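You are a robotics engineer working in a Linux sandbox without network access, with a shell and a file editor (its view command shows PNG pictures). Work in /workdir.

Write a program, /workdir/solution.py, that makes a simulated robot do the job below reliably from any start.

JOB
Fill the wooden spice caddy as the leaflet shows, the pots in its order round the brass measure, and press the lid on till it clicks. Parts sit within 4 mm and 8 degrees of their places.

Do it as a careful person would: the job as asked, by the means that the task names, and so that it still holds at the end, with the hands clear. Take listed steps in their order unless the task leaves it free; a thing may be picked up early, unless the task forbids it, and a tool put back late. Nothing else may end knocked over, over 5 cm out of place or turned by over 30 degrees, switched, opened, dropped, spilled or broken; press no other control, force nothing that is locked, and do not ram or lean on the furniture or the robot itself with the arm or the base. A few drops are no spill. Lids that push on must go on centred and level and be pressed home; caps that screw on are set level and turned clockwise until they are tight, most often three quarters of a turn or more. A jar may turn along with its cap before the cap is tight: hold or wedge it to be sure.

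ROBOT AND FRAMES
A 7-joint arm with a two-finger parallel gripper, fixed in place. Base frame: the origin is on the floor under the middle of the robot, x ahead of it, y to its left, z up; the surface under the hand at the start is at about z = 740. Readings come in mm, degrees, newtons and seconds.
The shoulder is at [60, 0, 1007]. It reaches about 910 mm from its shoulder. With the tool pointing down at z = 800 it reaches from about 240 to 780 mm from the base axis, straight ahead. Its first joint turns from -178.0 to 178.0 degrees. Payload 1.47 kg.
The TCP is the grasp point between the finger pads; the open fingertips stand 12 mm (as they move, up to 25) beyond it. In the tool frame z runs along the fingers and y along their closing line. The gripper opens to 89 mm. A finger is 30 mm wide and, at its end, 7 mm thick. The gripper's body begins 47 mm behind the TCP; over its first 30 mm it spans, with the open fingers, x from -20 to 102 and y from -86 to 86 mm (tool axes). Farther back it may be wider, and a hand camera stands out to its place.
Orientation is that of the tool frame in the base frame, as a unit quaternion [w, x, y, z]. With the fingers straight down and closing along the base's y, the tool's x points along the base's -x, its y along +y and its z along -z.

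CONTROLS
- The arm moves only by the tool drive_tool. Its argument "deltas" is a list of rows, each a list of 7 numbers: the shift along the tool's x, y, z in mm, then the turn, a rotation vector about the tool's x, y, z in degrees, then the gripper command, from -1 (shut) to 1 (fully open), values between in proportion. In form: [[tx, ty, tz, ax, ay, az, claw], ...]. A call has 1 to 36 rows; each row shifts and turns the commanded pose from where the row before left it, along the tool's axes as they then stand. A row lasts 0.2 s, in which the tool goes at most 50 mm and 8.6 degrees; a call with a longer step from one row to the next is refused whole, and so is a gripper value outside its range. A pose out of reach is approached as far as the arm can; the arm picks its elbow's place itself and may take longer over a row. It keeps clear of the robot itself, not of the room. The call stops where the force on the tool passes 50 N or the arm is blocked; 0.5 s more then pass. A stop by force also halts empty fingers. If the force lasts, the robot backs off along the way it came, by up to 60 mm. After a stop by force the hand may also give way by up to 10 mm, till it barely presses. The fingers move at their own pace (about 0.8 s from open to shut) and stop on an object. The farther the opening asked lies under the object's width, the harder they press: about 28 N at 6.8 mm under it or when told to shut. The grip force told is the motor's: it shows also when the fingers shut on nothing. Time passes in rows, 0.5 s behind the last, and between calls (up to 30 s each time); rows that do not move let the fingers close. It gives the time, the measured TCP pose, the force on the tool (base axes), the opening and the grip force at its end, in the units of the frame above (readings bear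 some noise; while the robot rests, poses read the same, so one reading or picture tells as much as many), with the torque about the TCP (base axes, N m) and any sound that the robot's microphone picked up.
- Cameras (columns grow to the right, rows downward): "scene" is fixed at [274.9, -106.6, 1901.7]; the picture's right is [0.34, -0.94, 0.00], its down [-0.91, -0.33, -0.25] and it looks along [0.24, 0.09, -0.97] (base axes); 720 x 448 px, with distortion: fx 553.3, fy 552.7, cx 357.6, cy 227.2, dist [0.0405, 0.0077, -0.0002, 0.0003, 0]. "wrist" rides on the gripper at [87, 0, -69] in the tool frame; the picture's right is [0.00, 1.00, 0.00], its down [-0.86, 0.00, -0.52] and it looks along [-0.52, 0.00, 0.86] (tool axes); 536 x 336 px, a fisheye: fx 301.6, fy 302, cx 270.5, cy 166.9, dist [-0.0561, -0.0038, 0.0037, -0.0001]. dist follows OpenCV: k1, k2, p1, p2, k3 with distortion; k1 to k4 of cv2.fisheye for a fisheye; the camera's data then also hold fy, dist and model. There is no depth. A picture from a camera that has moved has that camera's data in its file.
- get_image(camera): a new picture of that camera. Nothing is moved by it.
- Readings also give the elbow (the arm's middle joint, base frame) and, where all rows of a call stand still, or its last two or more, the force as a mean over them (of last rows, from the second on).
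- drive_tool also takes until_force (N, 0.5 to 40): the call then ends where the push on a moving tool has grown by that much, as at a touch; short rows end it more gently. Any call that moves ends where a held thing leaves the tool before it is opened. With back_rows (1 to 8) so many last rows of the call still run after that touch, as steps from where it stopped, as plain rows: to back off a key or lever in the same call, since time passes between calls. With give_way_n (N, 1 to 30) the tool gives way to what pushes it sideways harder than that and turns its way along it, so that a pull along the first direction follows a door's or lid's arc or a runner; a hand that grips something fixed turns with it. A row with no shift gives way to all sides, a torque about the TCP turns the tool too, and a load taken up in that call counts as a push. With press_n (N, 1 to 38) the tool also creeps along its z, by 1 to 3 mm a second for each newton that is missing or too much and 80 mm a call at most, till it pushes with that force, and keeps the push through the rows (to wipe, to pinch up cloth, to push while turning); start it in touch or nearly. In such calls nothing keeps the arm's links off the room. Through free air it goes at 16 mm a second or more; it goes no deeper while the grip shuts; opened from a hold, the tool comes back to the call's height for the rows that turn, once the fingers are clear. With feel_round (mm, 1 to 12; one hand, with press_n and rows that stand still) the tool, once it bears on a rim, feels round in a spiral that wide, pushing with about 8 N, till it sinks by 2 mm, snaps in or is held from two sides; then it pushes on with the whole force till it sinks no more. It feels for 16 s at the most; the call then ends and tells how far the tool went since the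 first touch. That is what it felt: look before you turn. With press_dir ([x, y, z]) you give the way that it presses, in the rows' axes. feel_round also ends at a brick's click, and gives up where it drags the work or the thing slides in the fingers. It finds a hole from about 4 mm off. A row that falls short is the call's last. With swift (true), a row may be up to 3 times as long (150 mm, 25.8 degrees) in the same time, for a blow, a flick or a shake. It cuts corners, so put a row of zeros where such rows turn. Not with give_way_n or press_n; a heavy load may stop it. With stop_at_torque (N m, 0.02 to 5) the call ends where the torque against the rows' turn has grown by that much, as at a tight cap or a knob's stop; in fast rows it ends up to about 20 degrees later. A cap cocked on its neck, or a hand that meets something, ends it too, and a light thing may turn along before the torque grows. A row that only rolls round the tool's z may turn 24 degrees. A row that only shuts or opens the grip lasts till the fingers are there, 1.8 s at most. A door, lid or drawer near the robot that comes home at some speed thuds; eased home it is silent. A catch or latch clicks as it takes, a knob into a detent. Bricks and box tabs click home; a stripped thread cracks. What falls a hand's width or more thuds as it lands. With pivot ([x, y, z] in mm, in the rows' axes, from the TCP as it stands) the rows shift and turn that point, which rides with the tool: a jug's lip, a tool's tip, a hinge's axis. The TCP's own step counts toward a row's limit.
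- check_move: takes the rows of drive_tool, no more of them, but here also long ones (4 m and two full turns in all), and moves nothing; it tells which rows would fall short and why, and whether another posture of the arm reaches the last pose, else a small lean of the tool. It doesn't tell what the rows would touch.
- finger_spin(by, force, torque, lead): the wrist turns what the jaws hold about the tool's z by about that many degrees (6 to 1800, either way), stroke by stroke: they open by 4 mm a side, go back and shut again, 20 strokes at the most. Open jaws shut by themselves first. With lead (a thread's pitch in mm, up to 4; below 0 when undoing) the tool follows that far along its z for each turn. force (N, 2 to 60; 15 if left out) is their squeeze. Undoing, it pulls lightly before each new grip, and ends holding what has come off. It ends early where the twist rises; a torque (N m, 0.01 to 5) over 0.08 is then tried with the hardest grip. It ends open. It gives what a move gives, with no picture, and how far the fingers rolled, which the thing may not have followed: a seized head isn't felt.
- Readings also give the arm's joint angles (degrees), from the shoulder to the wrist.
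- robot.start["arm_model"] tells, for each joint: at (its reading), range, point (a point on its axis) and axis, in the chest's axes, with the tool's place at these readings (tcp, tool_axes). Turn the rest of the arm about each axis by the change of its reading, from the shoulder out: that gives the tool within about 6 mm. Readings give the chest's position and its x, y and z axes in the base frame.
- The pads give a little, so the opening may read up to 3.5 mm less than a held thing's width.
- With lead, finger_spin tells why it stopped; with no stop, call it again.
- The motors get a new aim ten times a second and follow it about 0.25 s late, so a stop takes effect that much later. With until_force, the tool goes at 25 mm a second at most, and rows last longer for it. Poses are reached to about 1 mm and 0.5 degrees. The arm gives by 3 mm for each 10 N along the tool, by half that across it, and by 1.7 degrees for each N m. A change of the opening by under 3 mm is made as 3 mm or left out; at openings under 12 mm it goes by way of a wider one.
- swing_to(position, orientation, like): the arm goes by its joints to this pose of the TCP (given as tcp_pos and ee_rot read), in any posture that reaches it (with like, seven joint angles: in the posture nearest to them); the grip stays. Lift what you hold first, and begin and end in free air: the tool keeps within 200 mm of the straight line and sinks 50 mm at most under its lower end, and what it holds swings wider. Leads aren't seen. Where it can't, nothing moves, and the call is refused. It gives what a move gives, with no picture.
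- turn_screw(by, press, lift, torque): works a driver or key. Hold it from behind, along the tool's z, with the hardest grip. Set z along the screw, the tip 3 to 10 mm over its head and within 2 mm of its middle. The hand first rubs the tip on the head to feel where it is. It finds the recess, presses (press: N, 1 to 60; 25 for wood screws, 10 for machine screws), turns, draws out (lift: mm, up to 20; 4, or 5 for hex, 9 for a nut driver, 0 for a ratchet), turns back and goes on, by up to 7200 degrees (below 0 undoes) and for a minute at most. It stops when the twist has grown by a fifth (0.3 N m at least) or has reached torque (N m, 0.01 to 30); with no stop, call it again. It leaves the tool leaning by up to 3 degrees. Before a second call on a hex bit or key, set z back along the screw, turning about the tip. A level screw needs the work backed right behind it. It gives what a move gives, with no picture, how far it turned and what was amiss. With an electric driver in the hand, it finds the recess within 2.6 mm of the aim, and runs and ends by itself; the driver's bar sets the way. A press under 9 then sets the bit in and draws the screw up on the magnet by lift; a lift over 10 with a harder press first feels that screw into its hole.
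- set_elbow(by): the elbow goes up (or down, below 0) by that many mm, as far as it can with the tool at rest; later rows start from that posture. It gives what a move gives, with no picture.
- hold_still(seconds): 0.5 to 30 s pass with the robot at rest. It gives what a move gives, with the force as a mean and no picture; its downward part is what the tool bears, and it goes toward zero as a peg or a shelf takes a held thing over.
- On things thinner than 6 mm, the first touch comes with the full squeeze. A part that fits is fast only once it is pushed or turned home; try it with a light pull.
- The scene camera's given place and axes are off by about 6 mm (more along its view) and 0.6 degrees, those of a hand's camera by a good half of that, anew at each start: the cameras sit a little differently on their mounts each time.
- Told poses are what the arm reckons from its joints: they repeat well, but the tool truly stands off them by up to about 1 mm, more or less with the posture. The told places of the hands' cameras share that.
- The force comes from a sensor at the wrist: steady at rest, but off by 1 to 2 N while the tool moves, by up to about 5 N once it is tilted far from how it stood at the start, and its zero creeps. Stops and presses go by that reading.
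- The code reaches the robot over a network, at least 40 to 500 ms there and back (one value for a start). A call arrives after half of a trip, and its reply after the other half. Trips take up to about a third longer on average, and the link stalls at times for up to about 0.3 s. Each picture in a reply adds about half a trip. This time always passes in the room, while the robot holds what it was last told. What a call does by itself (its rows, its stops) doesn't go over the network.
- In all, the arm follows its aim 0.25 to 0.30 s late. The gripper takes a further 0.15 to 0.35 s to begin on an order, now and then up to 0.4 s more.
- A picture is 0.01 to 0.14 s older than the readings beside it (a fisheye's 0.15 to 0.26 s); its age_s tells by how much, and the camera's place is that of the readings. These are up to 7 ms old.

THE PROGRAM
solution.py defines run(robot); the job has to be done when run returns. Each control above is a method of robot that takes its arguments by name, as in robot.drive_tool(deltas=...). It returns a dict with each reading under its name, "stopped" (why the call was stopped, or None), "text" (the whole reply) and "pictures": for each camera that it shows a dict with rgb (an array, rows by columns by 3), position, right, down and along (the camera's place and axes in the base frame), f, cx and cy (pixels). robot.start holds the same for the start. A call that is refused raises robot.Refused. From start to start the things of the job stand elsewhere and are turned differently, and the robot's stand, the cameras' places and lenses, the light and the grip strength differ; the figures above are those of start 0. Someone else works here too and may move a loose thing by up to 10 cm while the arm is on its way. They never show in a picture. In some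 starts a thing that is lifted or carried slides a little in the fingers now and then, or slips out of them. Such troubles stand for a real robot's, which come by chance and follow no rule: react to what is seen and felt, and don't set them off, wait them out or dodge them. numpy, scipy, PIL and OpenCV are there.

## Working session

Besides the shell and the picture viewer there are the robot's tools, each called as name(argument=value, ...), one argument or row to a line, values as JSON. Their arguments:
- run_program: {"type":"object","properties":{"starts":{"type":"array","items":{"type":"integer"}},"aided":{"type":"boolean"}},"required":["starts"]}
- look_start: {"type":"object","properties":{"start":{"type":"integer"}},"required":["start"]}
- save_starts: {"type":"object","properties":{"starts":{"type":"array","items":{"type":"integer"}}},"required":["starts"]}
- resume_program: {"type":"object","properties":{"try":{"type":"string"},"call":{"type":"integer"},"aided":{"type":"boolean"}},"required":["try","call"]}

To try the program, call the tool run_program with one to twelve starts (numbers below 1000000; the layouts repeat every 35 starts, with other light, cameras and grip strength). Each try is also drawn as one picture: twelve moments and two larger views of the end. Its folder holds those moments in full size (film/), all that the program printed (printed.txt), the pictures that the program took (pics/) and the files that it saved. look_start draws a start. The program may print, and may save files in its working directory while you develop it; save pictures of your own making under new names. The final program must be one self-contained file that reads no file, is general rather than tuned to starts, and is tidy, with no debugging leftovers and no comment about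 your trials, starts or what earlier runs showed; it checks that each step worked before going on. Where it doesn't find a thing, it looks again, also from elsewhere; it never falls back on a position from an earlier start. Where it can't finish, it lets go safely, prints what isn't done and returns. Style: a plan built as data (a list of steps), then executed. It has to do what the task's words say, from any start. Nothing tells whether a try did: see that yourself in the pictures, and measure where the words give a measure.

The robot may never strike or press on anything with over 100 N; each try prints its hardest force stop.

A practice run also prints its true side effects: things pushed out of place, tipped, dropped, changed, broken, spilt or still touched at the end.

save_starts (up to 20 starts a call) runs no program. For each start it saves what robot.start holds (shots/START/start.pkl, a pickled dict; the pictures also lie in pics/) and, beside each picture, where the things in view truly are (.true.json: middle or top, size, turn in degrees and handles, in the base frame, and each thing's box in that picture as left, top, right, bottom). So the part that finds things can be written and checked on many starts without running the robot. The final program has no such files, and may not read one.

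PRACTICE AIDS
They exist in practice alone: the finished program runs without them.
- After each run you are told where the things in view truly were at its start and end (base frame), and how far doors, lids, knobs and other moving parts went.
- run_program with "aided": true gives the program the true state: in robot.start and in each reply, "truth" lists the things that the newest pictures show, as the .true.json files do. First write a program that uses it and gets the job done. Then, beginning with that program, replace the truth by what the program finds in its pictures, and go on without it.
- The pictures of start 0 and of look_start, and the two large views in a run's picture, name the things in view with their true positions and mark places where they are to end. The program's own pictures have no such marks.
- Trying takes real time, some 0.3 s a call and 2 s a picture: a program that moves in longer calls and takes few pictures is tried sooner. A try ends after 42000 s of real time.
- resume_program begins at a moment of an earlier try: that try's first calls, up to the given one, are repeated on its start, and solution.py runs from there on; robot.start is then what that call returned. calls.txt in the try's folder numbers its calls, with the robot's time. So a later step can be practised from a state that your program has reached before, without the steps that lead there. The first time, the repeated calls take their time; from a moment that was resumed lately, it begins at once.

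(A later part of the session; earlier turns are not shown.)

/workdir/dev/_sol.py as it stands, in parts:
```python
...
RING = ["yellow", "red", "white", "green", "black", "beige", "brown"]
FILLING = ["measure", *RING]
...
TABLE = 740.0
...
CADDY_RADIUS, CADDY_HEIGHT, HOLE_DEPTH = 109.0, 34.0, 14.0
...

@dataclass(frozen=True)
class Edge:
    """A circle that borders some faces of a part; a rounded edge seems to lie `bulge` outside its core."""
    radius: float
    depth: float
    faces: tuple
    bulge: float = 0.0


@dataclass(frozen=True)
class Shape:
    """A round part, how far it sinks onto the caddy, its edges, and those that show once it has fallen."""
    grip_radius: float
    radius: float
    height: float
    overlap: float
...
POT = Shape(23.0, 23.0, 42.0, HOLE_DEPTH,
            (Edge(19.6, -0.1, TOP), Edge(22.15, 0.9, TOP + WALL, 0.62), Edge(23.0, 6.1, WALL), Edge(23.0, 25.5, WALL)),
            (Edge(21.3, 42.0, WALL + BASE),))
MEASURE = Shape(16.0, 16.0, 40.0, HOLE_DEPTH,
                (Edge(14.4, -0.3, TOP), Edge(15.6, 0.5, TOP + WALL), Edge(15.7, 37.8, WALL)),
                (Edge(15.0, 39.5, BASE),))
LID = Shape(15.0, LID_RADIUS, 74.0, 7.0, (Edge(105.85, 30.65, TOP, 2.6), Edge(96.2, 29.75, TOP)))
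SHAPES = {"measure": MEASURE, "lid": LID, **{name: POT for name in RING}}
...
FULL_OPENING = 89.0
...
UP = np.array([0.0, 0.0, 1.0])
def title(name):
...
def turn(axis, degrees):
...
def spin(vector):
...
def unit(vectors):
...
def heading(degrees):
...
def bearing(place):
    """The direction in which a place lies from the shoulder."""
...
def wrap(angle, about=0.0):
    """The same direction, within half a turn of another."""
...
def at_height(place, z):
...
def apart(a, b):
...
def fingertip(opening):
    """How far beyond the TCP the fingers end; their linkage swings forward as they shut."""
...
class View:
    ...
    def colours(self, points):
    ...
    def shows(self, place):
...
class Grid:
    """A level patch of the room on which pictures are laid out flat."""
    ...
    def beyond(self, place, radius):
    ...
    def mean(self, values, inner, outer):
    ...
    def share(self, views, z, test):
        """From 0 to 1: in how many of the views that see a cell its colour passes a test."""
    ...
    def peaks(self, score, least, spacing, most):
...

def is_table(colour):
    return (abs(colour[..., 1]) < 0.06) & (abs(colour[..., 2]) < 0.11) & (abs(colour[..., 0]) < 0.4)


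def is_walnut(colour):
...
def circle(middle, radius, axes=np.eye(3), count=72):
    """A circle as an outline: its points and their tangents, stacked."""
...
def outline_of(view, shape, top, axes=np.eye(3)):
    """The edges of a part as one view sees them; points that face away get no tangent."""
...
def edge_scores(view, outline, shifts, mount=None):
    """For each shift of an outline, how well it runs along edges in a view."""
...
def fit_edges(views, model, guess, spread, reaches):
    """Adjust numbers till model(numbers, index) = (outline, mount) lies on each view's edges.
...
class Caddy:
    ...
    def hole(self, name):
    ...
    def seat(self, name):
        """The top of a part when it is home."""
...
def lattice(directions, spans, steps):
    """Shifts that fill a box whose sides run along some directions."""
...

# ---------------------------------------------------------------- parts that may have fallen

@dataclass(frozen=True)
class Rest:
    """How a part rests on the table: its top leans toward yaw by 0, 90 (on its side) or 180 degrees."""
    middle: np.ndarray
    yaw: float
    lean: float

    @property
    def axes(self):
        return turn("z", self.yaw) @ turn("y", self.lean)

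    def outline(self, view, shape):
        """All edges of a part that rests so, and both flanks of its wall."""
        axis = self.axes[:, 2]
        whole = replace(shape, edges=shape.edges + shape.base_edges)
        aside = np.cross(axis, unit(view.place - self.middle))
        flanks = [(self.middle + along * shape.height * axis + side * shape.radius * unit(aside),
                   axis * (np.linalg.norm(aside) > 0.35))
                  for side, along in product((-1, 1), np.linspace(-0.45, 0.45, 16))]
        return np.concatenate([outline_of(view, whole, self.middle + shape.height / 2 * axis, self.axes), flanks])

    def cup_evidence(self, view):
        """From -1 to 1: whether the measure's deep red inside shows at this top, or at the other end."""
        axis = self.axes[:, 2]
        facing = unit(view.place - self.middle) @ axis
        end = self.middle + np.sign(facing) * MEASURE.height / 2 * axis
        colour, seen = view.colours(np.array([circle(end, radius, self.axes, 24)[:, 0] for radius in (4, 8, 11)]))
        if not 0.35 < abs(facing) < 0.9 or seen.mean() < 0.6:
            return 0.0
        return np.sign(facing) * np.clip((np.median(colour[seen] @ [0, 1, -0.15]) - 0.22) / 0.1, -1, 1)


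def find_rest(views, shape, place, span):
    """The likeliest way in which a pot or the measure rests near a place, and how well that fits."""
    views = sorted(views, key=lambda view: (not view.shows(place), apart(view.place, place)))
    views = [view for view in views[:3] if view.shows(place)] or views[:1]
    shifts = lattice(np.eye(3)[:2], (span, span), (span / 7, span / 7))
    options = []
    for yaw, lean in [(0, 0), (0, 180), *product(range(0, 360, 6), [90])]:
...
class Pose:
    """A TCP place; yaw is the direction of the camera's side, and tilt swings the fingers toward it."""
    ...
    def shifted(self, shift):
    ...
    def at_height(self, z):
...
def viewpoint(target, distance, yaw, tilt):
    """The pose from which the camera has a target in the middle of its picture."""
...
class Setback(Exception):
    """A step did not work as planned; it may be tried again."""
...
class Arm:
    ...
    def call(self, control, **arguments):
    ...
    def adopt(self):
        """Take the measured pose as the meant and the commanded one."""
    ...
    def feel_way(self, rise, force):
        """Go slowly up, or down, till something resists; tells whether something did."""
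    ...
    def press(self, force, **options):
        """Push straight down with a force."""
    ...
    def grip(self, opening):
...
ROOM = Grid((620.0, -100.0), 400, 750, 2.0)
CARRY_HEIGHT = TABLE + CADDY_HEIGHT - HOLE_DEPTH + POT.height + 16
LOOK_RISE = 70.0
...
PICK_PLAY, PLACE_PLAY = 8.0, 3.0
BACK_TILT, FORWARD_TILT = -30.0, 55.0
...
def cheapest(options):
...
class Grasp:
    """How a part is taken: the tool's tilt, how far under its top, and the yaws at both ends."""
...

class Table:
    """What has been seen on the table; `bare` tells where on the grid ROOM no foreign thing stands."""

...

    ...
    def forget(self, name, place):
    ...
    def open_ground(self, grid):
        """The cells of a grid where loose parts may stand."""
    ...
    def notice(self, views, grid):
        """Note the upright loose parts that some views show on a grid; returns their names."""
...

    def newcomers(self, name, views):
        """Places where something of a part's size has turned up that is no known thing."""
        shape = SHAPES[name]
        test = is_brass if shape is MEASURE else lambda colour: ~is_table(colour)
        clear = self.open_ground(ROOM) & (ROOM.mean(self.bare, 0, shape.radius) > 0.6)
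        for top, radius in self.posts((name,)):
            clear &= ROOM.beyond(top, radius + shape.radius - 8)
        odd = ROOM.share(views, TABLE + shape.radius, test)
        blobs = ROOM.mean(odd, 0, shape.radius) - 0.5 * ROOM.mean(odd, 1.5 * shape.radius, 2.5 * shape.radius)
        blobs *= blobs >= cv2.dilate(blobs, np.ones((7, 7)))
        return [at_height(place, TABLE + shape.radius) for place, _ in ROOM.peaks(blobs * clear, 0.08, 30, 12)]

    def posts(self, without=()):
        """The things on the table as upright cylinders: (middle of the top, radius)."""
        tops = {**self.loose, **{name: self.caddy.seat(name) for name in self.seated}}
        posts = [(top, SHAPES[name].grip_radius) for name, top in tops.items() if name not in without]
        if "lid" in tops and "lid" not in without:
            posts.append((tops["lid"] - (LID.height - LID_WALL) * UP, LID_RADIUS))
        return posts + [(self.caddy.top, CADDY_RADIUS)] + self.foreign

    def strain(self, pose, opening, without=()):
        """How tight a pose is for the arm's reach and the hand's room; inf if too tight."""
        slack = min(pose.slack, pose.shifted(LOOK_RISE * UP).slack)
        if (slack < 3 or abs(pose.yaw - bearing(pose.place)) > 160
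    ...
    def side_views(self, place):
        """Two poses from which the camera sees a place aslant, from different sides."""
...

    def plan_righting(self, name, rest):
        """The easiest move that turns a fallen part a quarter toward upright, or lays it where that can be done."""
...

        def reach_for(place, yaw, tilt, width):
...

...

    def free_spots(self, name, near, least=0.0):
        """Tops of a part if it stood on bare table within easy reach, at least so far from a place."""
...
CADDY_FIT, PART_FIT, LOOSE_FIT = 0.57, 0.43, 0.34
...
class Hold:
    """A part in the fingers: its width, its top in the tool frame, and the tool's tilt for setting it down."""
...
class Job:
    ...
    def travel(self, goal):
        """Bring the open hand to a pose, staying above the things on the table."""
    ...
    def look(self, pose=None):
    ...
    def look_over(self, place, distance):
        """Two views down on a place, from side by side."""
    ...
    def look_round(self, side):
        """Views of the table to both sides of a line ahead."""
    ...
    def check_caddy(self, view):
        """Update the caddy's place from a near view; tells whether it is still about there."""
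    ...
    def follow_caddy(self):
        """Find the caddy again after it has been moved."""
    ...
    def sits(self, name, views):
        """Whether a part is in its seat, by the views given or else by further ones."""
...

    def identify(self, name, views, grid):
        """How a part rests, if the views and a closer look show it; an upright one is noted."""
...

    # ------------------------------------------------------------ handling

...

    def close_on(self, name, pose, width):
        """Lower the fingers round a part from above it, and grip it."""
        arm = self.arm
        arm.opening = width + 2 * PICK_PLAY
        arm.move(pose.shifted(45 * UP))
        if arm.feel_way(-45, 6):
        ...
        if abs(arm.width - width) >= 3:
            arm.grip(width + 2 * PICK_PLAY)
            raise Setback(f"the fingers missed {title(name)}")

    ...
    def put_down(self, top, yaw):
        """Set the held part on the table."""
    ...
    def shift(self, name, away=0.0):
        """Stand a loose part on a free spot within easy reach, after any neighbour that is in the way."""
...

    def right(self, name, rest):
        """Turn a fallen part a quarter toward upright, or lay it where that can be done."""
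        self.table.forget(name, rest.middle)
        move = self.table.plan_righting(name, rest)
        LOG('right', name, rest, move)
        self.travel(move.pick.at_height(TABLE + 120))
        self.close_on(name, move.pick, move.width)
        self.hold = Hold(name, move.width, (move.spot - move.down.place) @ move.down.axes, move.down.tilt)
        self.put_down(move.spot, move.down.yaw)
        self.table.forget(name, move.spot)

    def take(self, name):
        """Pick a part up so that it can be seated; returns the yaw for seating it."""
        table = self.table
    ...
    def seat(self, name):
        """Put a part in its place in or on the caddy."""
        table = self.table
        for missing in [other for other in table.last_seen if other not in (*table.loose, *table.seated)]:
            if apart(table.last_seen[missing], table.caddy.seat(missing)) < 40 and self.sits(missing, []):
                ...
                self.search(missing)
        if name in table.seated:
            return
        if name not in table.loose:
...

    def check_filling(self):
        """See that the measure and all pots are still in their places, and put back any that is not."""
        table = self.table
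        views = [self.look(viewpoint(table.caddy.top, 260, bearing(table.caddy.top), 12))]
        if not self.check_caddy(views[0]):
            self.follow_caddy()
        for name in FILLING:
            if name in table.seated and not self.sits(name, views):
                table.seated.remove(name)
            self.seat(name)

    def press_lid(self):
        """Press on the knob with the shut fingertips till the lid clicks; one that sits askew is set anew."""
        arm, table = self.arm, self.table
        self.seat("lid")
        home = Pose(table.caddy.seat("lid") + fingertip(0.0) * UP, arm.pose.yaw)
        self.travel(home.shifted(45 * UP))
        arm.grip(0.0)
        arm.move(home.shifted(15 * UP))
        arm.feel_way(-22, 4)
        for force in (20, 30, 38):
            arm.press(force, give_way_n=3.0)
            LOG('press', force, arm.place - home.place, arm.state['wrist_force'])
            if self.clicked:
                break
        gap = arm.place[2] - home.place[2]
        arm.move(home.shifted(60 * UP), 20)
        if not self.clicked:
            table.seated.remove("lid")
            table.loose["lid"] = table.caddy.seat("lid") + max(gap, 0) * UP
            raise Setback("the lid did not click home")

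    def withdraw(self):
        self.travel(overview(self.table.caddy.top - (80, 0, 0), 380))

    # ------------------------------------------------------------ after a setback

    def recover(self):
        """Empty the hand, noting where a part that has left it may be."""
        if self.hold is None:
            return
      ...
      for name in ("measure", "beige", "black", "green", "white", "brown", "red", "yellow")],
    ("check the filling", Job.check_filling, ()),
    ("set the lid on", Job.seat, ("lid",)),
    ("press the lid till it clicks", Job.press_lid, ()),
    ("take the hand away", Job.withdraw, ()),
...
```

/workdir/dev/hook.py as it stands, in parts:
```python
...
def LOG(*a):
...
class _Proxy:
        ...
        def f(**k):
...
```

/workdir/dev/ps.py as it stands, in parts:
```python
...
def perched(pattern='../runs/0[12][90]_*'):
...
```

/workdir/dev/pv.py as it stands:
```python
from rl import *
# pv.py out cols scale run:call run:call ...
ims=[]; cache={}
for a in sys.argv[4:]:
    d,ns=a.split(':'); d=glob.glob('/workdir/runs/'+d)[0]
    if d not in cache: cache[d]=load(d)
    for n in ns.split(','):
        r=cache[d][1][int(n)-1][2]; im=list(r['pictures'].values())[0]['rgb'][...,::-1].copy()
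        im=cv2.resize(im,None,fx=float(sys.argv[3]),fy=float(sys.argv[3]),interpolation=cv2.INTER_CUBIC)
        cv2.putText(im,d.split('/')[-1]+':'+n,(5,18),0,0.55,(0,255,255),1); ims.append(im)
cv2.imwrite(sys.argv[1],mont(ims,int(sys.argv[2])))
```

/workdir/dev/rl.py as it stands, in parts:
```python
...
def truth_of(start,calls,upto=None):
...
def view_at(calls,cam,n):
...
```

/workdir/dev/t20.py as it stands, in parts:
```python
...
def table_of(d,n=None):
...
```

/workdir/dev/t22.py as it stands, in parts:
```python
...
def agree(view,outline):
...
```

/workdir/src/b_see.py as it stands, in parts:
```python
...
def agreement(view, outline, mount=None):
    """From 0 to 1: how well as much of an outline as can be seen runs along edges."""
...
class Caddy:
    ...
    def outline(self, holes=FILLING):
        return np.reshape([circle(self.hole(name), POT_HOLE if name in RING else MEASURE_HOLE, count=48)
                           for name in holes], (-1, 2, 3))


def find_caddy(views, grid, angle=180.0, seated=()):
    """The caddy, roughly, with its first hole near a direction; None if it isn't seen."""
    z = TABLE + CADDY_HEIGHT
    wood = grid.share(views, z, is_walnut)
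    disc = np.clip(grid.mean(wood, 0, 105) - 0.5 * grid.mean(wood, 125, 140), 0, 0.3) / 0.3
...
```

```bash
cd /workdir; python3 - <<'E'
p='src/b_see.py'; s=open(p).read()
s=s[:s.index("# ---------------------------------------------------------------- parts that may have fallen")]+'''# ---------------------------------------------------------------- parts that may have fallen

@dataclass(frozen=True)
class Rest:
    """How a part rests: its top leans toward yaw, by 90 degrees if it lies on its side."""
    middle: np.ndarray
    yaw: float
    lean: float

    @property
    def axes(self):
        return turn("z", self.yaw) @ turn("y", self.lean)

    def pointing(self, axis):
        return replace(self, yaw=np.degrees(np.arctan2(axis[1], axis[0])),
                       lean=np.degrees(np.arctan2(np.hypot(axis[0], axis[1]), axis[2])))

    def stands(self, shape):
        """Whether the part is upright on the table."""
        return self.lean < 4 and self.middle[2] < TABLE + shape.height / 2 + 8

    def outline(self, view, shape):
        """All edges of a part that rests so, and both flanks of a plain wall."""
        axis = self.axes[:, 2]
        whole = replace(shape, edges=shape.edges + shape.base_edges)
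        edges = outline_of(view, whole, self.middle + shape.height / 2 * axis, self.axes)
        aside = np.cross(axis, unit(view.place - self.middle))
        if shape is LID or np.linalg.norm(aside) < 0.35:
            axis = np.zeros(3)
        flanks = [(self.middle + along * shape.height * axis + side * shape.radius * unit(aside), axis)
                  for side, along in product((-1, 1), np.linspace(-0.45, 0.45, 16))]
        return np.concatenate([edges, flanks])

    def best_shifted(self, views, shape, shifts, every=1):
        """This rest, shifted to where its outline runs best along edges, and its score there."""
        scores = np.mean([edge_scores(view, self.outline(view, shape)[::every], shifts) for view in views], axis=0)
        return replace(self, middle=self.middle + shifts[scores.argmax()]), scores.max()

    def fitted(self, views, shape, reaches):
        """This rest with its place and lean adjusted to the edges, and how well they agree."""
        def adjusted(numbers):
            return replace(self, middle=numbers[:3]).pointing(self.axes @ spin([*numbers[3:], 0])[:, 2])

        numbers, support = fit_edges(views, lambda trial, i: (adjusted(trial).outline(views[i], shape), None),
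                                     np.r_[self.middle, 0, 0], np.array([4, 4, 4, 8, 8]), reaches)
        return adjusted(numbers), support

    def cup_evidence(self, view):
        """From -1 to 1: whether the measure's deep red inside shows at this top, or at the other end."""
        axis = self.axes[:, 2]
        facing = unit(view.place - self.middle) @ axis
        end = self.middle + np.sign(facing) * MEASURE.height / 2 * axis
        colour, seen = view.colours(np.array([circle(end, radius, self.axes, 24)[:, 0] for radius in (4, 8, 11)]))
        if not 0.35 < abs(facing) < 0.9 or seen.mean() < 0.6:
            return 0.0
        return np.sign(facing) * np.clip((np.median(colour[seen] @ [0, 1, -0.15]) - 0.22) / 0.1, -1, 1)


def nearest_views(views, place):
    views = sorted(views, key=lambda view: (not view.shows(place), apart(view.place, place)))
    return [view for view in views[:3] if view.shows(place)] or views[:1]


def find_on_table(views, shape, place, span):
    """The likeliest way in which a pot or the measure stands or lies near a place, and how well that fits."""
    views, options = nearest_views(views, place), []
    shifts = lattice(np.eye(3)[:2], (span, span), (span / 7, span / 7))
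    for yaw, lean in [(0, 0), (0, 180), *product(range(0, 360, 6), [90])]:
        middle = at_height(place, TABLE + (shape.radius if lean == 90 else shape.height / 2))
        rest, score = Rest(middle, yaw, lean).best_shifted(views, shape, shifts)
        evidence = sum(rest.cup_evidence(view) for view in views) if shape is MEASURE else 0.0
        options.append((rest, score * (1 + 0.12 * (lean == 0) + 0.25 * np.clip(evidence, -1, 1))))
    return best_fit(options)


def find_askew(views, shape, place, span):
    """The likeliest rest, at any lean, of a part that may have come down on the caddy, and how well that fits."""
    views, options = nearest_views(views, place), []
    step, most, every, reaches = (6, 24, 4, (5, 2.5, 1.2)) if shape is LID else (15, 180, 2, (2.5, 1.2))
    shifts = lattice(np.eye(3), (span, span, min(span, shape.height / 4)), [min(span / 2, every + 2)] * 3)
    for lean in range(0, most + 1, step):
        for yaw in np.linspace(0, 360, max(1, round(360 * np.sin(np.radians(lean)) / step)), endpoint=False):
            options.append(Rest(place, yaw, lean).best_shifted(views, shape, shifts, every))
    options.sort(key=lambda option: -option[1])
    return best_fit(rest.fitted(views, shape, reaches) for rest, _ in options[:5])


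def best_fit(fits):
    return max(fits, key=lambda fit: fit[1])


'''
open(p,'w').write(s)

p='src/d_plan.py'; s=open(p).read()
old=s[s.index("@dataclass(frozen=True)\nclass Righting:"):s.index("class Table:")]
s=s.replace(old,'''@dataclass(frozen=True)
class Righting:
    """A move of a fallen part: the poses that take it and set it down, its width there, and its new spot."""
    pick: Pose
    down: Pose
    width: float
    play: float
    spot: np.ndarray = None

    def result(self, rest):
        """How a part that rests so is turned by this move."""
        return rest.pointing(self.down.axes @ self.pick.axes.T @ rest.axes[:, 2])


''')
old=s[s.index("    def newcomers(self"):s.index("    def posts(self")]
s=s.replace(old,'''    def newcomers(self, name, views):
        """Places on the table where something of a part's size has turned up that is no known thing."""
        shape = SHAPES[name]
        test = is_brass if shape is MEASURE else lambda colour: ~is_table(colour)
        clear = self.open_ground(ROOM) & (ROOM.mean(self.bare, 0, shape.radius) > 0.6)
        for top, radius in self.posts((name,)):
            clear &= ROOM.beyond(top, radius + shape.radius - 8)
        odd = ROOM.share(views, TABLE + shape.radius, test)
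        blobs = ROOM.mean(odd, 0, shape.radius) - 0.5 * ROOM.mean(odd, 1.5 * shape.radius, 2.5 * shape.radius)
        spots = ROOM.peaks(crests(blobs) * clear, 0.08, 30, 12)
        return [at_height(place, TABLE + shape.radius) for place, _ in spots]

    def intruders(self, name, views):
        """Places on the caddy where something other than wood and the seated parts is seen."""
        radius, grid, z = SHAPES[name].radius, Grid(self.caddy.top, 140, 140, 2.0), self.caddy.top[2] + 16
        clear = ~grid.beyond(self.caddy.top, CADDY_RADIUS)
        for other in self.seated:
            clear &= grid.beyond(self.caddy.hole(other), SHAPES[other].radius + radius - 6)
        odd = grid.share(views, z, lambda colour: ~is_walnut(colour) & ~is_table(colour))
        spots = grid.peaks(crests(grid.mean(odd, 0, radius + 3)) * clear, 0.15, 30, 3)
        return [at_height(place, z) for place, _ in spots]

''')
old=s[s.index("    def plan_righting(self"):s.index("    def free_spots(self")]
s=s.replace(old,'''    def reach_for(self, name, point, yaw, tilt, opening):
        """The cost of gripping a part round a point, and the tool's pose for that."""
        pose = Grasp(tilt, 0.0).pose(SHAPES[name], point, wrap(yaw, bearing(point)))
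        return self.strain(pose, opening, (name,)) + abs(pose.yaw - bearing(point)) / 30, pose

    def fallen_grips(self, name, rest):
        """The ways to take a fallen part and turn it to a steady rest: (cost, move, height of the grip then)."""
        shape, axis = SHAPES[name], rest.axes[:, 2]
        end = (shape.height / 2 - 9.0) * np.sign(np.round(axis[2], 1))
        for side, tilt, along, play in product(range(0, 360, 30), (BACK_TILT, -20, -10, 0, 15, 30, 45),
                                               [end] if shape is LID else [0.0, end], (PICK_PLAY, PLACE_PLAY)):
            across = abs(axis @ heading(rest.yaw + side + 90.0))
            if 0.15 < across < 0.999:
                continue
            width = shape.height if across > 0.5 else 2 * shape.grip_radius
            point = np.maximum(rest.middle + along * axis, (-np.inf, -np.inf, TABLE + 19.5))
            cost, pick = self.reach_for(name, point, rest.yaw + side, tilt, width + 2 * play)
            for down_tilt in np.arange(BACK_TILT, FORWARD_TILT + 1, 5):
                move = Righting(pick, replace(pick, tilt=down_tilt), width, play)
                lean = move.result(rest).lean
                quarters = round(lean / 90)
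                effort = 30 * quarters + (lean - 90 * quarters) ** 2 / 12 + abs(down_tilt) / 10 + 5 * across - play
                yield cost + effort, move, max(24.0, shape.height / 2 + along * (1 - quarters))

    def plan_righting(self, name, rest):
        """The easiest move that stands a fallen part on the table, or lays it so that this can be done next."""
        pick_cost, move, height = cheapest(self.fallen_grips(name, rest))
        best = (np.inf, None)
        for spot, offset in product(self.free_spots(name, rest.middle), range(-120, 121, 30)):
            point = at_height(spot, TABLE + height)
            cost, down = self.reach_for(name, point, bearing(spot) + offset, move.down.tilt, move.width + 2 * PLACE_PLAY)
            move = replace(move, down=down, spot=spot)
            if move.result(rest).lean > 45:
                cost += self.reach_for(name, point, move.result(rest).yaw, BACK_TILT, move.width + 2 * PICK_PLAY)[0]
            best = cheapest([best, (pick_cost + cost + apart(spot, rest.middle) / 50, move)])
        if best[1] is None:
            raise Setback(f"{title(name)} has fallen where it can't be reached")
        return best[1]

''')
open(p,'w').write(s)

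p='src/b_see.py'; s=open(p).read()
s=s.replace('''def is_table(colour):''','''def crests(values):
    """The values at their local maxima, and zero elsewhere."""
    return values * (values >= cv2.dilate(values, np.ones((7, 7))))


def is_table(colour):''')
open(p,'w').write(s)

p='src/e_job.py'; s=open(p).read()
old=s[s.index("    def identify(self"):s.index("    # ------------------------------------------------------------ handling")]
s=s.replace(old,'''    def leads(self, name, views, grid):
        """Where the views suggest that a missing part may be: (way to look for it, place, span)."""
        table, shape = self.table, SHAPES[name]
        places = [table.loose.pop(name) - shape.height / 2 * UP] if name in table.notice(views, grid) else []
        if shape is LID:
            toward = at_height(table.last_seen.get(name, table.caddy.top), table.caddy.top[2]) - table.caddy.top
            on_caddy = table.caddy.top + 100 * unit(toward) + 48 * UP
            return [(find_askew, place, 10) for place in places] + [(find_askew, on_caddy, 120)]
        places += [place for place in table.newcomers(name, views) if all(apart(place, p) > 12 for p in places)]
        return ([(find_on_table, place, 14) for place in places]
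                + [(find_askew, place, 16) for place in table.intruders(name, views)])

    def identify(self, name, views, grid):
        """How a part rests, if the views and a closer look show it; one that stands on the table is noted."""
        table, shape = self.table, SHAPES[name]
        fits = [(*find(views, shape, place, span), find) for find, place, span in self.leads(name, views, grid)]
        LOG('leads', name, [(rest, score) for rest, score, _ in fits])
        for rest, score, find in sorted(fits, key=lambda fit: -fit[1]):
            least = PART_FIT if find is find_askew else LOOSE_FIT
            if score < least - 0.04:
                continue
            near = [self.look(pose) for pose in table.side_views(rest.middle)]
            rest, score = find(near, shape, rest.middle, 4)
            LOG('found', name, rest, score)
            around = Grid(rest.middle, 2 * shape.radius, 2 * shape.radius, 1.0)
            if score > least and (not rest.stands(shape) or name in table.notice(near, around)):
                return rest
        return None

    def search(self, name):
        """Find a part where it was last seen, or else anywhere, and stand it on the table if it has fallen."""
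        table = self.table
        for _ in range(6):
            place = table.last_seen.get(name, table.caddy.top)
            views = self.look_over(place, 380 if name == "lid" else 330)
            rest = (self.identify(name, views, Grid(place, 250, 250, 2.0))
                    or self.identify(name, views + self.look_round(table.caddy.top[1]), ROOM))
            if rest is None:
                raise Setback(f"{title(name)} was not found")
            if rest.stands(SHAPES[name]):
                return
            self.right(name, rest)
        raise Setback(f"{title(name)} could not be stood up")

    def gather(self):
        """Find the parts that have gone missing; one may have fallen into its own seat."""
        table = self.table
        for name in [name for name in table.last_seen if name not in (*table.loose, *table.seated)]:
            if apart(table.last_seen[name], table.caddy.seat(name)) < 60 and self.sits(name, []):
                table.seated.append(name)
            elif name not in table.loose:
                self.search(name)

''')
s=s.replace('''    def close_on(self, name, pose, width):
        """Lower the fingers round a part from above it, and grip it."""
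        arm = self.arm
        arm.opening = width + 2 * PICK_PLAY
''','''    def close_on(self, name, pose, width, play=PICK_PLAY):
        """Lower the fingers round a part from above it, and grip it."""
        arm = self.arm
        arm.opening = width + 2 * play
''').replace('''            arm.grip(width + 2 * PICK_PLAY)
            raise Setback(f"the fingers missed''','''            arm.grip(width + 2 * play)
            raise Setback(f"the fingers missed''')
old=s[s.index("    def right(self"):s.index("    def take(self")]
s=s.replace(old,'''    def right(self, name, rest):
        """Stand a fallen part on the table, or lay it so that this can be done next."""
        self.table.forget(name, rest.middle)
        move = self.table.plan_righting(name, rest)
        LOG('right', name, rest, move)
        self.travel(move.pick.shifted(LOOK_RISE * UP))
        self.close_on(name, move.pick, move.width, move.play)
        self.hold = Hold(name, move.width, (move.spot - move.down.place) @ move.down.axes, move.down.tilt)
        self.arm.move(move.pick.shifted(LOOK_RISE * UP), 20)
        self.put_down(move.spot, move.down.yaw)
        self.table.forget(name, move.spot)

''')
old=s[s.index("        for missing in [other for other in table.last_seen"):s.index("        if name in table.seated:\n            return")]
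s=s.replace(old,"        self.gather()\n")
old=s[s.index("    def check_filling(self"):s.index("    def withdraw(self")]
s=s.replace(old,'''    def check_filling(self):
        """See that the measure and all pots are still in their places, and put back any that is not."""
        table = self.table
        views = [self.look(viewpoint(table.caddy.top, 260, bearing(table.caddy.top), 12))]
        if not self.check_caddy(views[0]):
            self.follow_caddy()
        table.seated = [name for name in table.seated if self.sits(name, views)]
        for name in FILLING:
            self.seat(name)

    def cover(self):
        """Set the lid on the caddy, once the filling has been checked."""
        self.gather()
        if "lid" not in self.table.seated:
            self.check_filling()
            self.seat("lid")

    def press_lid(self):
        """Press on the knob with the shut fingertips till the lid clicks; one that won't is taken off again."""
        arm, table = self.arm, self.table
        self.cover()
        home = Pose(table.caddy.seat("lid") + fingertip(0.0) * UP, arm.pose.yaw)
        self.travel(home.shifted(45 * UP))
        arm.grip(0.0)
        arm.move(home.shifted(15 * UP))
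        arm.feel_way(-22, 4)
        for force in (20, 30, 38):
            arm.press(force, give_way_n=3.0)
            LOG('press', force, arm.place - home.place, arm.state['wrist_force'])
            if self.clicked:
                break
        gap = arm.place[2] - home.place[2]
        arm.move(home.shifted(60 * UP), 20)
        if not self.clicked:
            table.seated.remove("lid")
            table.loose["lid"] = table.caddy.seat("lid") + max(gap, 0) * UP
            self.shift("lid")
            raise Setback("the lid did not click home")

''')
s=s.replace('''    ("check the filling", Job.check_filling, ()),
    ("set the lid on", Job.seat, ("lid",)),
''','''    ("check the filling and set the lid on", Job.cover, ()),
''')
open(p,'w').write(s)
E
cd dev; cat > t26.py <<'E'
from ps import *
import _sol
from t20 import table_of
for d,name,V,centre,tilt,t0 in perched():
    s,c,cam,t=table_of('../runs/'+d); shape=SHAPES[name]; t1=time.time()
    t.seated=t0.seated
    for n in t.seated: t.loose.pop(n,0)
    t.forget(name,[x[2]['tcp_pos'] for x in c if x[0]=='hold_still'][-1])
    j=Job.__new__(Job); j.table=t
    L=j.leads(name,V[:2],Grid(centre,250,250,2.0))
    fits=sorted([(*f(V[:2],shape,p,sp),f) for f,p,sp in L],key=lambda x:-x[1])
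    r,sc=fits[0][2](V[2:4],shape,fits[0][0].middle,4)
    t2=time.time()
    print(d,name,tilt,[(f[2].__name__[5:8],round(float(f[1]),2)) for f in fits],np.round(r.middle-centre,1),'yaw %d lean %d %.2f'%(r.yaw,r.lean,sc),'%.1fs'%(t2-t1))
    try:
        m=t.plan_righting(name,r)
        print('      pick yaw %d tilt %d z %d | down yaw %d tilt %d z %d | w %d play %d'%(m.pick.yaw,m.pick.tilt,m.pick.place[2],m.down.yaw,m.down.tilt,m.down.place[2],m.width,m.play),m.spot,'-> lean %d'%m.result(r).lean,'strain %.1f'%t.strain(m.pick,m.width+2*m.play,(name,)),'%.1fs'%(time.time()-t2))
    except Setback as e: print('      ',e)
E
python3 t26.py
```

```text
019_start0 yellow 38.0 [('ask', 0.6), ('on_', 0.2), ('on_', 0.09)] [-0.5 -0.5  0.1] yaw -151 lean 36 0.60 5.9s
      pick yaw 28 tilt 45 z 808 | down yaw -4 tilt 10 z 786 | w 46 play 3 [456.   -34.   782.02] -> lean 1 strain 17.7 0.8s
019_start10 red 0.0 [('ask', 0.79), ('on_', 0.14), ('on_', 0.11), ('on_', 0.07)] [-0.9  0.4 -0.7] yaw 0 lean 0 0.70 5.6s
      pick yaw 0 tilt 0 z 820 | down yaw -5 tilt 0 z 787 | w 46 play 8 [516.   -40.   781.54] -> lean 0 strain 0.0 1.5s
019_start11 yellow 65.0 [('ask', 0.57), ('on_', 0.19), ('on_', 0.16), ('on_', 0.15), ('on_', 0.12), ('on_', 0.1), ('on_', 0.0)] [ 2.   0.4 -0.8] yaw -92 lean 68 0.58 7.6s
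      pick yaw -92 tilt -10 z 802 | down yaw -29 tilt 55 z 772 | w 46 play 8 [ 508.   -252.    781.98] -> lean 3 strain 7.6 0.8s
019_start12 brown 31.0 [('ask', 0.59), ('on_', 0.16)] [-0.2  2.   0.5] yaw -21 lean 30 0.67 5.9s
      pick yaw -21 tilt 0 z 803 | down yaw 14 tilt 30 z 776 | w 46 play 8 [452.   100.   782.25] -> lean 0 strain 0.0 0.8s
019_start2 red 34.0 [('ask', 0.56), ('on_', 0.09)] [ 0.4 -1.7 -1.1] yaw -35 lean 32 0.64 6.0s
      pick yaw -35 tilt -30 z 810 | down yaw -17 tilt 0 z 787 | w 46 play 8 [ 526.   -148.    781.82] -> lean 2 strain 0.2 0.8s
019_start4 black 62.0 [('ask', 0.63), ('on_', 0.16), ('on_', 0.09), ('on_', 0.0)] [-0.6  0.2  0.2] yaw -70 lean 62 0.60 6.5s
      pick yaw -70 tilt -10 z 808 | down yaw 20 tilt 50 z 782 | w 46 play 8 [630.  208.  781.9] -> lean 2 strain 1.8 0.6s
019_start5 green 17.0 [('ask', 0.69), ('ask', 0.55), ('ask', 0.24), ('on_', 0.17), ('on_', 0.16), ('on_', 0.14)] [-0.1 -0.   1.2] yaw -113 lean 16 0.67 12.8s
      pick yaw 66 tilt 15 z 812 | down yaw 15 tilt 0 z 787 | w 46 play 8 [694.  180.  782.6] -> lean 1 strain 0.0 0.9s
019_start6 measure 0.0 [('ask', 0.69), ('on_', 0.3)] [-0.2 -0.3 -0. ] yaw 9 lean 0 0.68 4.6s
      pick yaw 9 tilt 0 z 820 | down yaw -6 tilt 0 z 786 | w 32 play 8 [574.   -60.   780.41] -> lean 0 strain 0.0 1.3s
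019_start8 beige 58.0 [('ask', 0.52), ('on_', 0.15)] [-0.3  0.7 -0.4] yaw -13 lean 59 0.53 5.8s
      pick yaw -13 tilt -30 z 808 | down yaw 3 tilt 30 z 785 | w 46 play 8 [472.    22.   781.59] -> lean 0 strain 0.0 0.7s
019_start9 yellow 43.0 [('ask', 0.65), ('on_', 0.22), ('on_', 0.15), ('on_', 0.15), ('on_', 0.13), ('on_', 0.12), ('on_', 0.06), ('on_', 0.04)] [ 0.5 -0.2 -2.3] yaw 109 lean 43 0.70 7.4s
      pick yaw 109 tilt 0 z 801 | down yaw -42 tilt 45 z 774 | w 46 play 8 [ 446.   -354.    781.56] -> lean 1 strain 0.1 0.7s
020_start0 lid 18.0 [('ask', 0.82)] [ 1.2 -0.2  0.4] yaw -106 lean 18 0.76 11.7s
      pick yaw -106 tilt -20 z 850 | down yaw -28 tilt 0 z 820 | w 30 play 8 [ 578.   -276.    814.06] -> lean 1 strain 0.0 0.6s
020_start2 lid 21.0 [('ask', 0.65)] [-0.2 -1.5 -0.7] yaw -99 lean 21 0.63 12.4s
      pick yaw -99 tilt -20 z 854 | down yaw -26 tilt 0 z 820 | w 30 play 8 [ 616.   -278.    813.64] -> lean 1 strain 0.0 0.7s
020_start4 lid 20.0 [('ask', 0.8)] [-0.1  0.7 -0.9] yaw -99 lean 19 0.80 12.2s
      pick yaw -99 tilt -20 z 853 | down yaw -23 tilt 0 z 820 | w 30 play 8 [ 646.   -256.    813.87] -> lean 0 strain 0.0 0.6s
020_start5 lid 20.0 [('ask', 0.8)] [0.6 0.6 1.1] yaw -97 lean 20 0.77 11.9s
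      pick yaw -97 tilt -20 z 854 | down yaw -24 tilt 0 z 820 | w 30 play 8 [ 652.   -268.    814.89] -> lean 0 strain 0.0 0.6s
020_start6 lid 17.0 [('ask', 0.8)] [ 0.4 -0.7 -0.4] yaw -108 lean 17 0.77 12.1s
      pick yaw 71 tilt 15 z 857 | down yaw -20 tilt 0 z 820 | w 30 play 8 [ 572.   -188.    814.41] -> lean 2 strain 0.0 0.7s
020_start8 lid 17.0 [('ask', 0.79)] [-0.   0.8 -0. ] yaw -129 lean 17 0.75 11.8s
      pick yaw 50 tilt 15 z 849 | down yaw -27 tilt 0 z 820 | w 30 play 8 [ 558.   -258.    813.62] -> lean 2 strain 0.0 0.8s
```

```bash
cd /workdir/dev; cat > t27.py <<'E'
from ps import *
from t20 import table_of
for d,name,V,centre,tilt,t0 in perched('../runs/019_start5'):
    for p in t0.intruders(name,V[:2]): print(p,find_askew(V[:2],POT,p,16),t0.caddy.top)
# searches where nothing lay on the caddy
for d in sorted(glob.glob('../runs/0[12][7890]_*')):
    L=open(d+'/log.txt').read().splitlines(); done=set()
    ns=sorted({int(l.split()[0][1:]) for l in L if ' rests ' in l})
    if not ns: continue
    s,c,cam,t=table_of(d)
    for n in ns[::2]:
        im=[i+1 for i in range(n) if c[i][0]=='get_image'][-2:]; V=[view_at(c,cam,i) for i in im]; T=truth_of(s,c,n)
        t.seated=[k for k in FILLING if apart(T[k]['centre'],t.caddy.seat(k))<4]
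        o=[]
        for p in t.intruders('red',V):
            r,sc=find_askew(V,POT,p,16)
            near=min(FILLING,key=lambda k:np.linalg.norm(r.middle-T[k]['centre']))
            o.append('%.2f %s %.0f'%(sc,near,np.linalg.norm(r.middle-T[near]['centre'])))
        print(d[8:],n,len(t.seated),o)
E
python3 t27.py
```

```text
[761.58 -21.43 790.6 ] (Rest(middle=array([761.47, -20.62, 784.66]), yaw=np.float64(-122.64806017590658), lean=np.float64(15.593085912672498)), np.float64(0.6851444637767325)) [693.58   6.57 774.6 ]
[667.58 -37.43 790.6 ] (Rest(middle=array([655.73, -52.77, 794.47]), yaw=np.float64(114.46925814473093), lean=np.float64(166.0987075366334)), np.float64(0.5518487404058543)) [693.58   6.57 774.6 ]
[647.58 -87.43 790.6 ] (Rest(middle=array([656.24, -70.73, 777.67]), yaw=np.float64(89.40460933997967), lean=np.float64(43.22511856681318)), np.float64(0.2395735784756764)) [693.58   6.57 774.6 ]Traceback (most recent call last):
  File "/workdir/dev/t27.py", line 7, in <module>
    L=open(d+'/log.txt').read().splitlines(); done=set()
      ~~~~^^^^^^^^^^^^^^
FileNotFoundError: [Errno 2] No such file or directory: '../runs/010_start0/log.txt'
```

```bash
cd /workdir/dev; sed -i "s#for d in sorted(glob.glob('../runs/0\[12\]\[7890\]_\*')):#for d in sorted(glob.glob('../runs/01[789]_*')+glob.glob('../runs/020_*')):#" t27.py; python3 t27.py | tail -n +4; python3 pv.py ../viz/a.png 2 1.3 019_start5:87,89
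```

```text
017_start13 76 3 []
017_start13 97 3 []
017_start13 174 6 ['0.31 measure 14']
017_start13 206 7 []
017_start15 34 0 []
017_start21 65 2 ['0.32 measure 83']
017_start29 47 1 []
017_start29 59 1 []
017_start29 67 1 []
017_start29 83 1 []
017_start29 93 1 []
017_start29 105 1 []
017_start29 113 1 []
017_start29 129 1 []
017_start29 139 1 []
017_start29 151 1 []
017_start7 96 4 []
017_start7 107 4 []
017_start7 118 4 []
017_start7 129 4 []
017_start7 140 4 []
018_start28 164 7 []
018_start28 185 7 ['0.35 black 44']
018_start28 206 7 ['0.34 black 50']
018_start7 79 3 []
019_start12 32 0 ['0.40 beige 61']
019_start12 128 4 ['0.47 measure 73']
019_start12 149 4 []
019_start12 170 4 []
019_start2 87 3 ['0.35 measure 65', '0.17 measure 111']
019_start2 110 3 ['0.31 measure 53']
019_start2 149 4 ['0.21 measure 90']
019_start2 174 4 ['0.31 green 59']
019_start2 195 4 ['0.36 black 33']
019_start2 234 5 []
019_start2 255 5 []
019_start9 157 7 []
020_start8 94 4 []
020_start8 113 4 []
020_start8 134 4 []
```

View /workdir/viz/a.png

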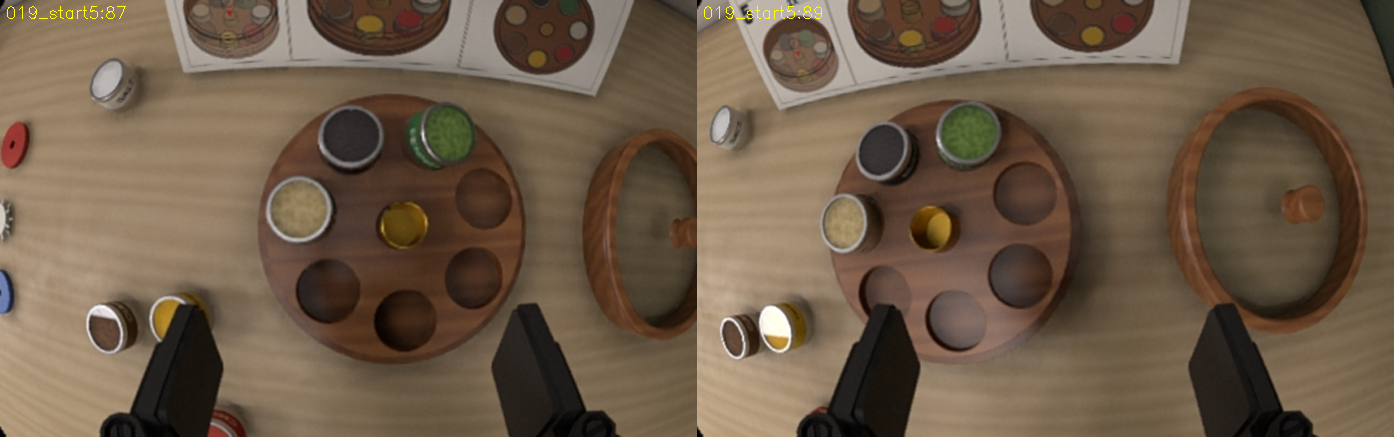

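```bash
cd /workdir/dev; cat > t28.py <<'E'
from ps import *
for d,name,V,centre,tilt,t in perched('../runs/019_*'):
    o=[]
    for h in FILLING:
        p=t.caddy.hole(h)+20*UP
        if h in t.seated or apart(p,centre)<40 or not all(v.shows(p) for v in V[2:4]): continue
        if len(o)>2: break
        shape=MEASURE if h=='measure' else POT
        r,s=find_askew(V[:2],shape,p,16); r2,s2=find_askew(V[2:4],shape,r.middle,4)
        o.append('%.2f/%.2f z%d l%d'%(s,s2,r2.middle[2],r2.lean))
    print(d,o)
E
python3 t28.py
```

```text
019_start0 []
019_start10 ['0.49/0.32 z774 l154']
019_start11 []
019_start12 ['0.38/0.18 z780 l47', '0.48/0.25 z786 l150']
019_start2 ['0.34/0.20 z773 l105']
019_start4 ['0.80/0.33 z783 l137', '0.48/0.40 z775 l58', '0.50/0.47 z776 l163']
019_start5 ['0.47/0.56 z776 l165']
019_start6 ['0.45/0.20 z786 l75', '0.48/0.33 z786 l149', '0.62/0.19 z793 l72']
019_start8 ['0.44/0.20 z793 l117', '0.47/0.40 z779 l149', '0.67/0.20 z788 l134']
019_start9 []
```

```bash
cd /workdir; python3 - <<'E'
p='src/b_see.py'; s=open(p).read()
s=s.replace('''                           for name in holes], (-1, 2, 3))
''','''                           for name in holes], (-1, 2, 3))

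    def emptiness(self, views, shape, place):
        """How well some views show an empty hole of a part's size at a place."""
        holes = [name for name in FILLING if SHAPES[name] is shape and apart(self.hole(name), place) < 20]
        return np.mean([agreement(view, self.outline(holes)) for view in views]) if holes else 0.0
''')
open(p,'w').write(s)
p='src/e_job.py'; s=open(p).read()
s=s.replace('''            around = Grid(rest.middle, 2 * shape.radius, 2 * shape.radius, 1.0)
            if score > least and (not rest.stands(shape) or name in table.notice(near, around)):
                return rest
''','''            if score > max(least, table.caddy.emptiness(near, shape, rest.middle)):
                around = Grid(rest.middle, 2 * shape.radius, 2 * shape.radius, 1.0)
                if not rest.stands(shape) or name in table.notice(near, around):
                    return rest
''')
open(p,'w').write(s)
E
cd dev; cat > t28.py <<'E'
from ps import *
for d,name,V,centre,tilt,t in perched('../runs/019_*'):
    r,s=find_askew(V[2:4],SHAPES[name],centre,4)
    o=['TRUE %.2f vs %.2f'%(s,t.caddy.emptiness(V[2:4],SHAPES[name],r.middle))]
    for h in RING:
        p=t.caddy.hole(h)+20*UP
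        if h in t.seated or apart(p,centre)<40 or not all(v.shows(p) for v in V[2:4]): continue
        shape=POT
        r,s=find_askew(V[:2],shape,p,16); r2,s2=find_askew(V[2:4],shape,r.middle,4)
        o.append('%.2f vs %.2f'%(s2,t.caddy.emptiness(V[2:4],shape,r2.middle)))
    print(d,o)
E
python3 t28.py
cd ..; cat > dev/x9.py <<'E'


# sabotage: the real program, but some carries drop their part
_real_run = run
_state = {'n': 0, 'done': set()}
_real_carry = Job.carry
def _carry(job, top, yaw):
    arm, table, name = job.arm, job.table, job.hold.name
    rng = _state.setdefault('rng', np.random.default_rng(int(abs(table.caddy.top[0] * 1000 + table.caddy.top[1] * 77))))
    if 'victims' not in _state: _state['victims'] = {*rng.choice(FILLING, 3, replace=False), 'lid'}
    if name in _state['victims'] and name not in _state['done'] and apart(top, table.caddy.seat(name)) < 1:
        hover = job.hold.pose(at_height(top, CARRY_HEIGHT + SHAPES[name].height), yaw)
        arm.move(arm.pose.at_height(hover.place[2]), 20)
        _state['done'].add(name)
        steps = arm.steps(hover, 35)[:36]
        n = len(steps) - 1; sh = np.linspace(0, 1, n + 1); sh = sh ** 2 * (3 - 2 * sh)
        where = [arm.pose.toward(hover, s).place for s in sh]
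        near = [k for k in range(n + 1) if apart(where[k], table.caddy.top) < (230 if name == 'lid' else 120)]
        far = [k for k in near if apart(where[k], hover.place) > 15]
        k = int(rng.choice(far if far and rng.random() < 0.8 else near))
        wide = 2 * (job.hold.width + 8) / FULL_OPENING - 1
        arm.call("drive_tool", deltas=[[*map(float, s), -1.0 if j < k - 1 else wide] for j, s in enumerate(steps[:k + 4])])
        arm.opening = job.hold.width + 8; arm.adopt()
        r = arm.call("hold_still", seconds=1.0)
        t = [t for t in arm.call("get_image", camera="scene").get('truth', []) if name in t['name'].split()[:1] + t['name'].split()[-1:]]
        LOG('drop', name, k, n, *[(t['centre'], t['tilt'], 'middle', apart(t['centre'], table.caddy.top), 'seat', apart(t['centre'], top)) for t in t[:1]])
        raise Setback('dropped on purpose')
    _real_carry(job, top, yaw)
Job.carry = _carry
E
python3 dev/exp.py dev/x9.py
```

```text
019_start0 ['TRUE 0.60 vs 0.23']
019_start10 ['TRUE 0.69 vs 0.00', '0.32 vs 0.73']
019_start11 ['TRUE 0.53 vs 0.22']
019_start12 ['TRUE 0.68 vs 0.22', '0.18 vs 0.49', '0.25 vs 0.64']
019_start2 ['TRUE 0.64 vs 0.17', '0.20 vs 0.45']
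019_start4 ['TRUE 0.61 vs 0.21', '0.33 vs 0.76', '0.40 vs 0.75', '0.47 vs 0.67', '0.30 vs 0.64']
019_start5 ['TRUE 0.67 vs 0.28', '0.56 vs 0.72']
019_start6 ['TRUE 0.68 vs 0.00', '0.20 vs 0.49', '0.33 vs 0.77', '0.19 vs 0.75', '0.31 vs 0.74', '0.28 vs 0.71', '0.25 vs 0.73']
019_start8 ['TRUE 0.56 vs 0.19', '0.20 vs 0.58', '0.40 vs 0.73', '0.20 vs 0.75', '0.40 vs 0.69', '0.31 vs 0.72']
019_start9 ['TRUE 0.69 vs 0.07']
```

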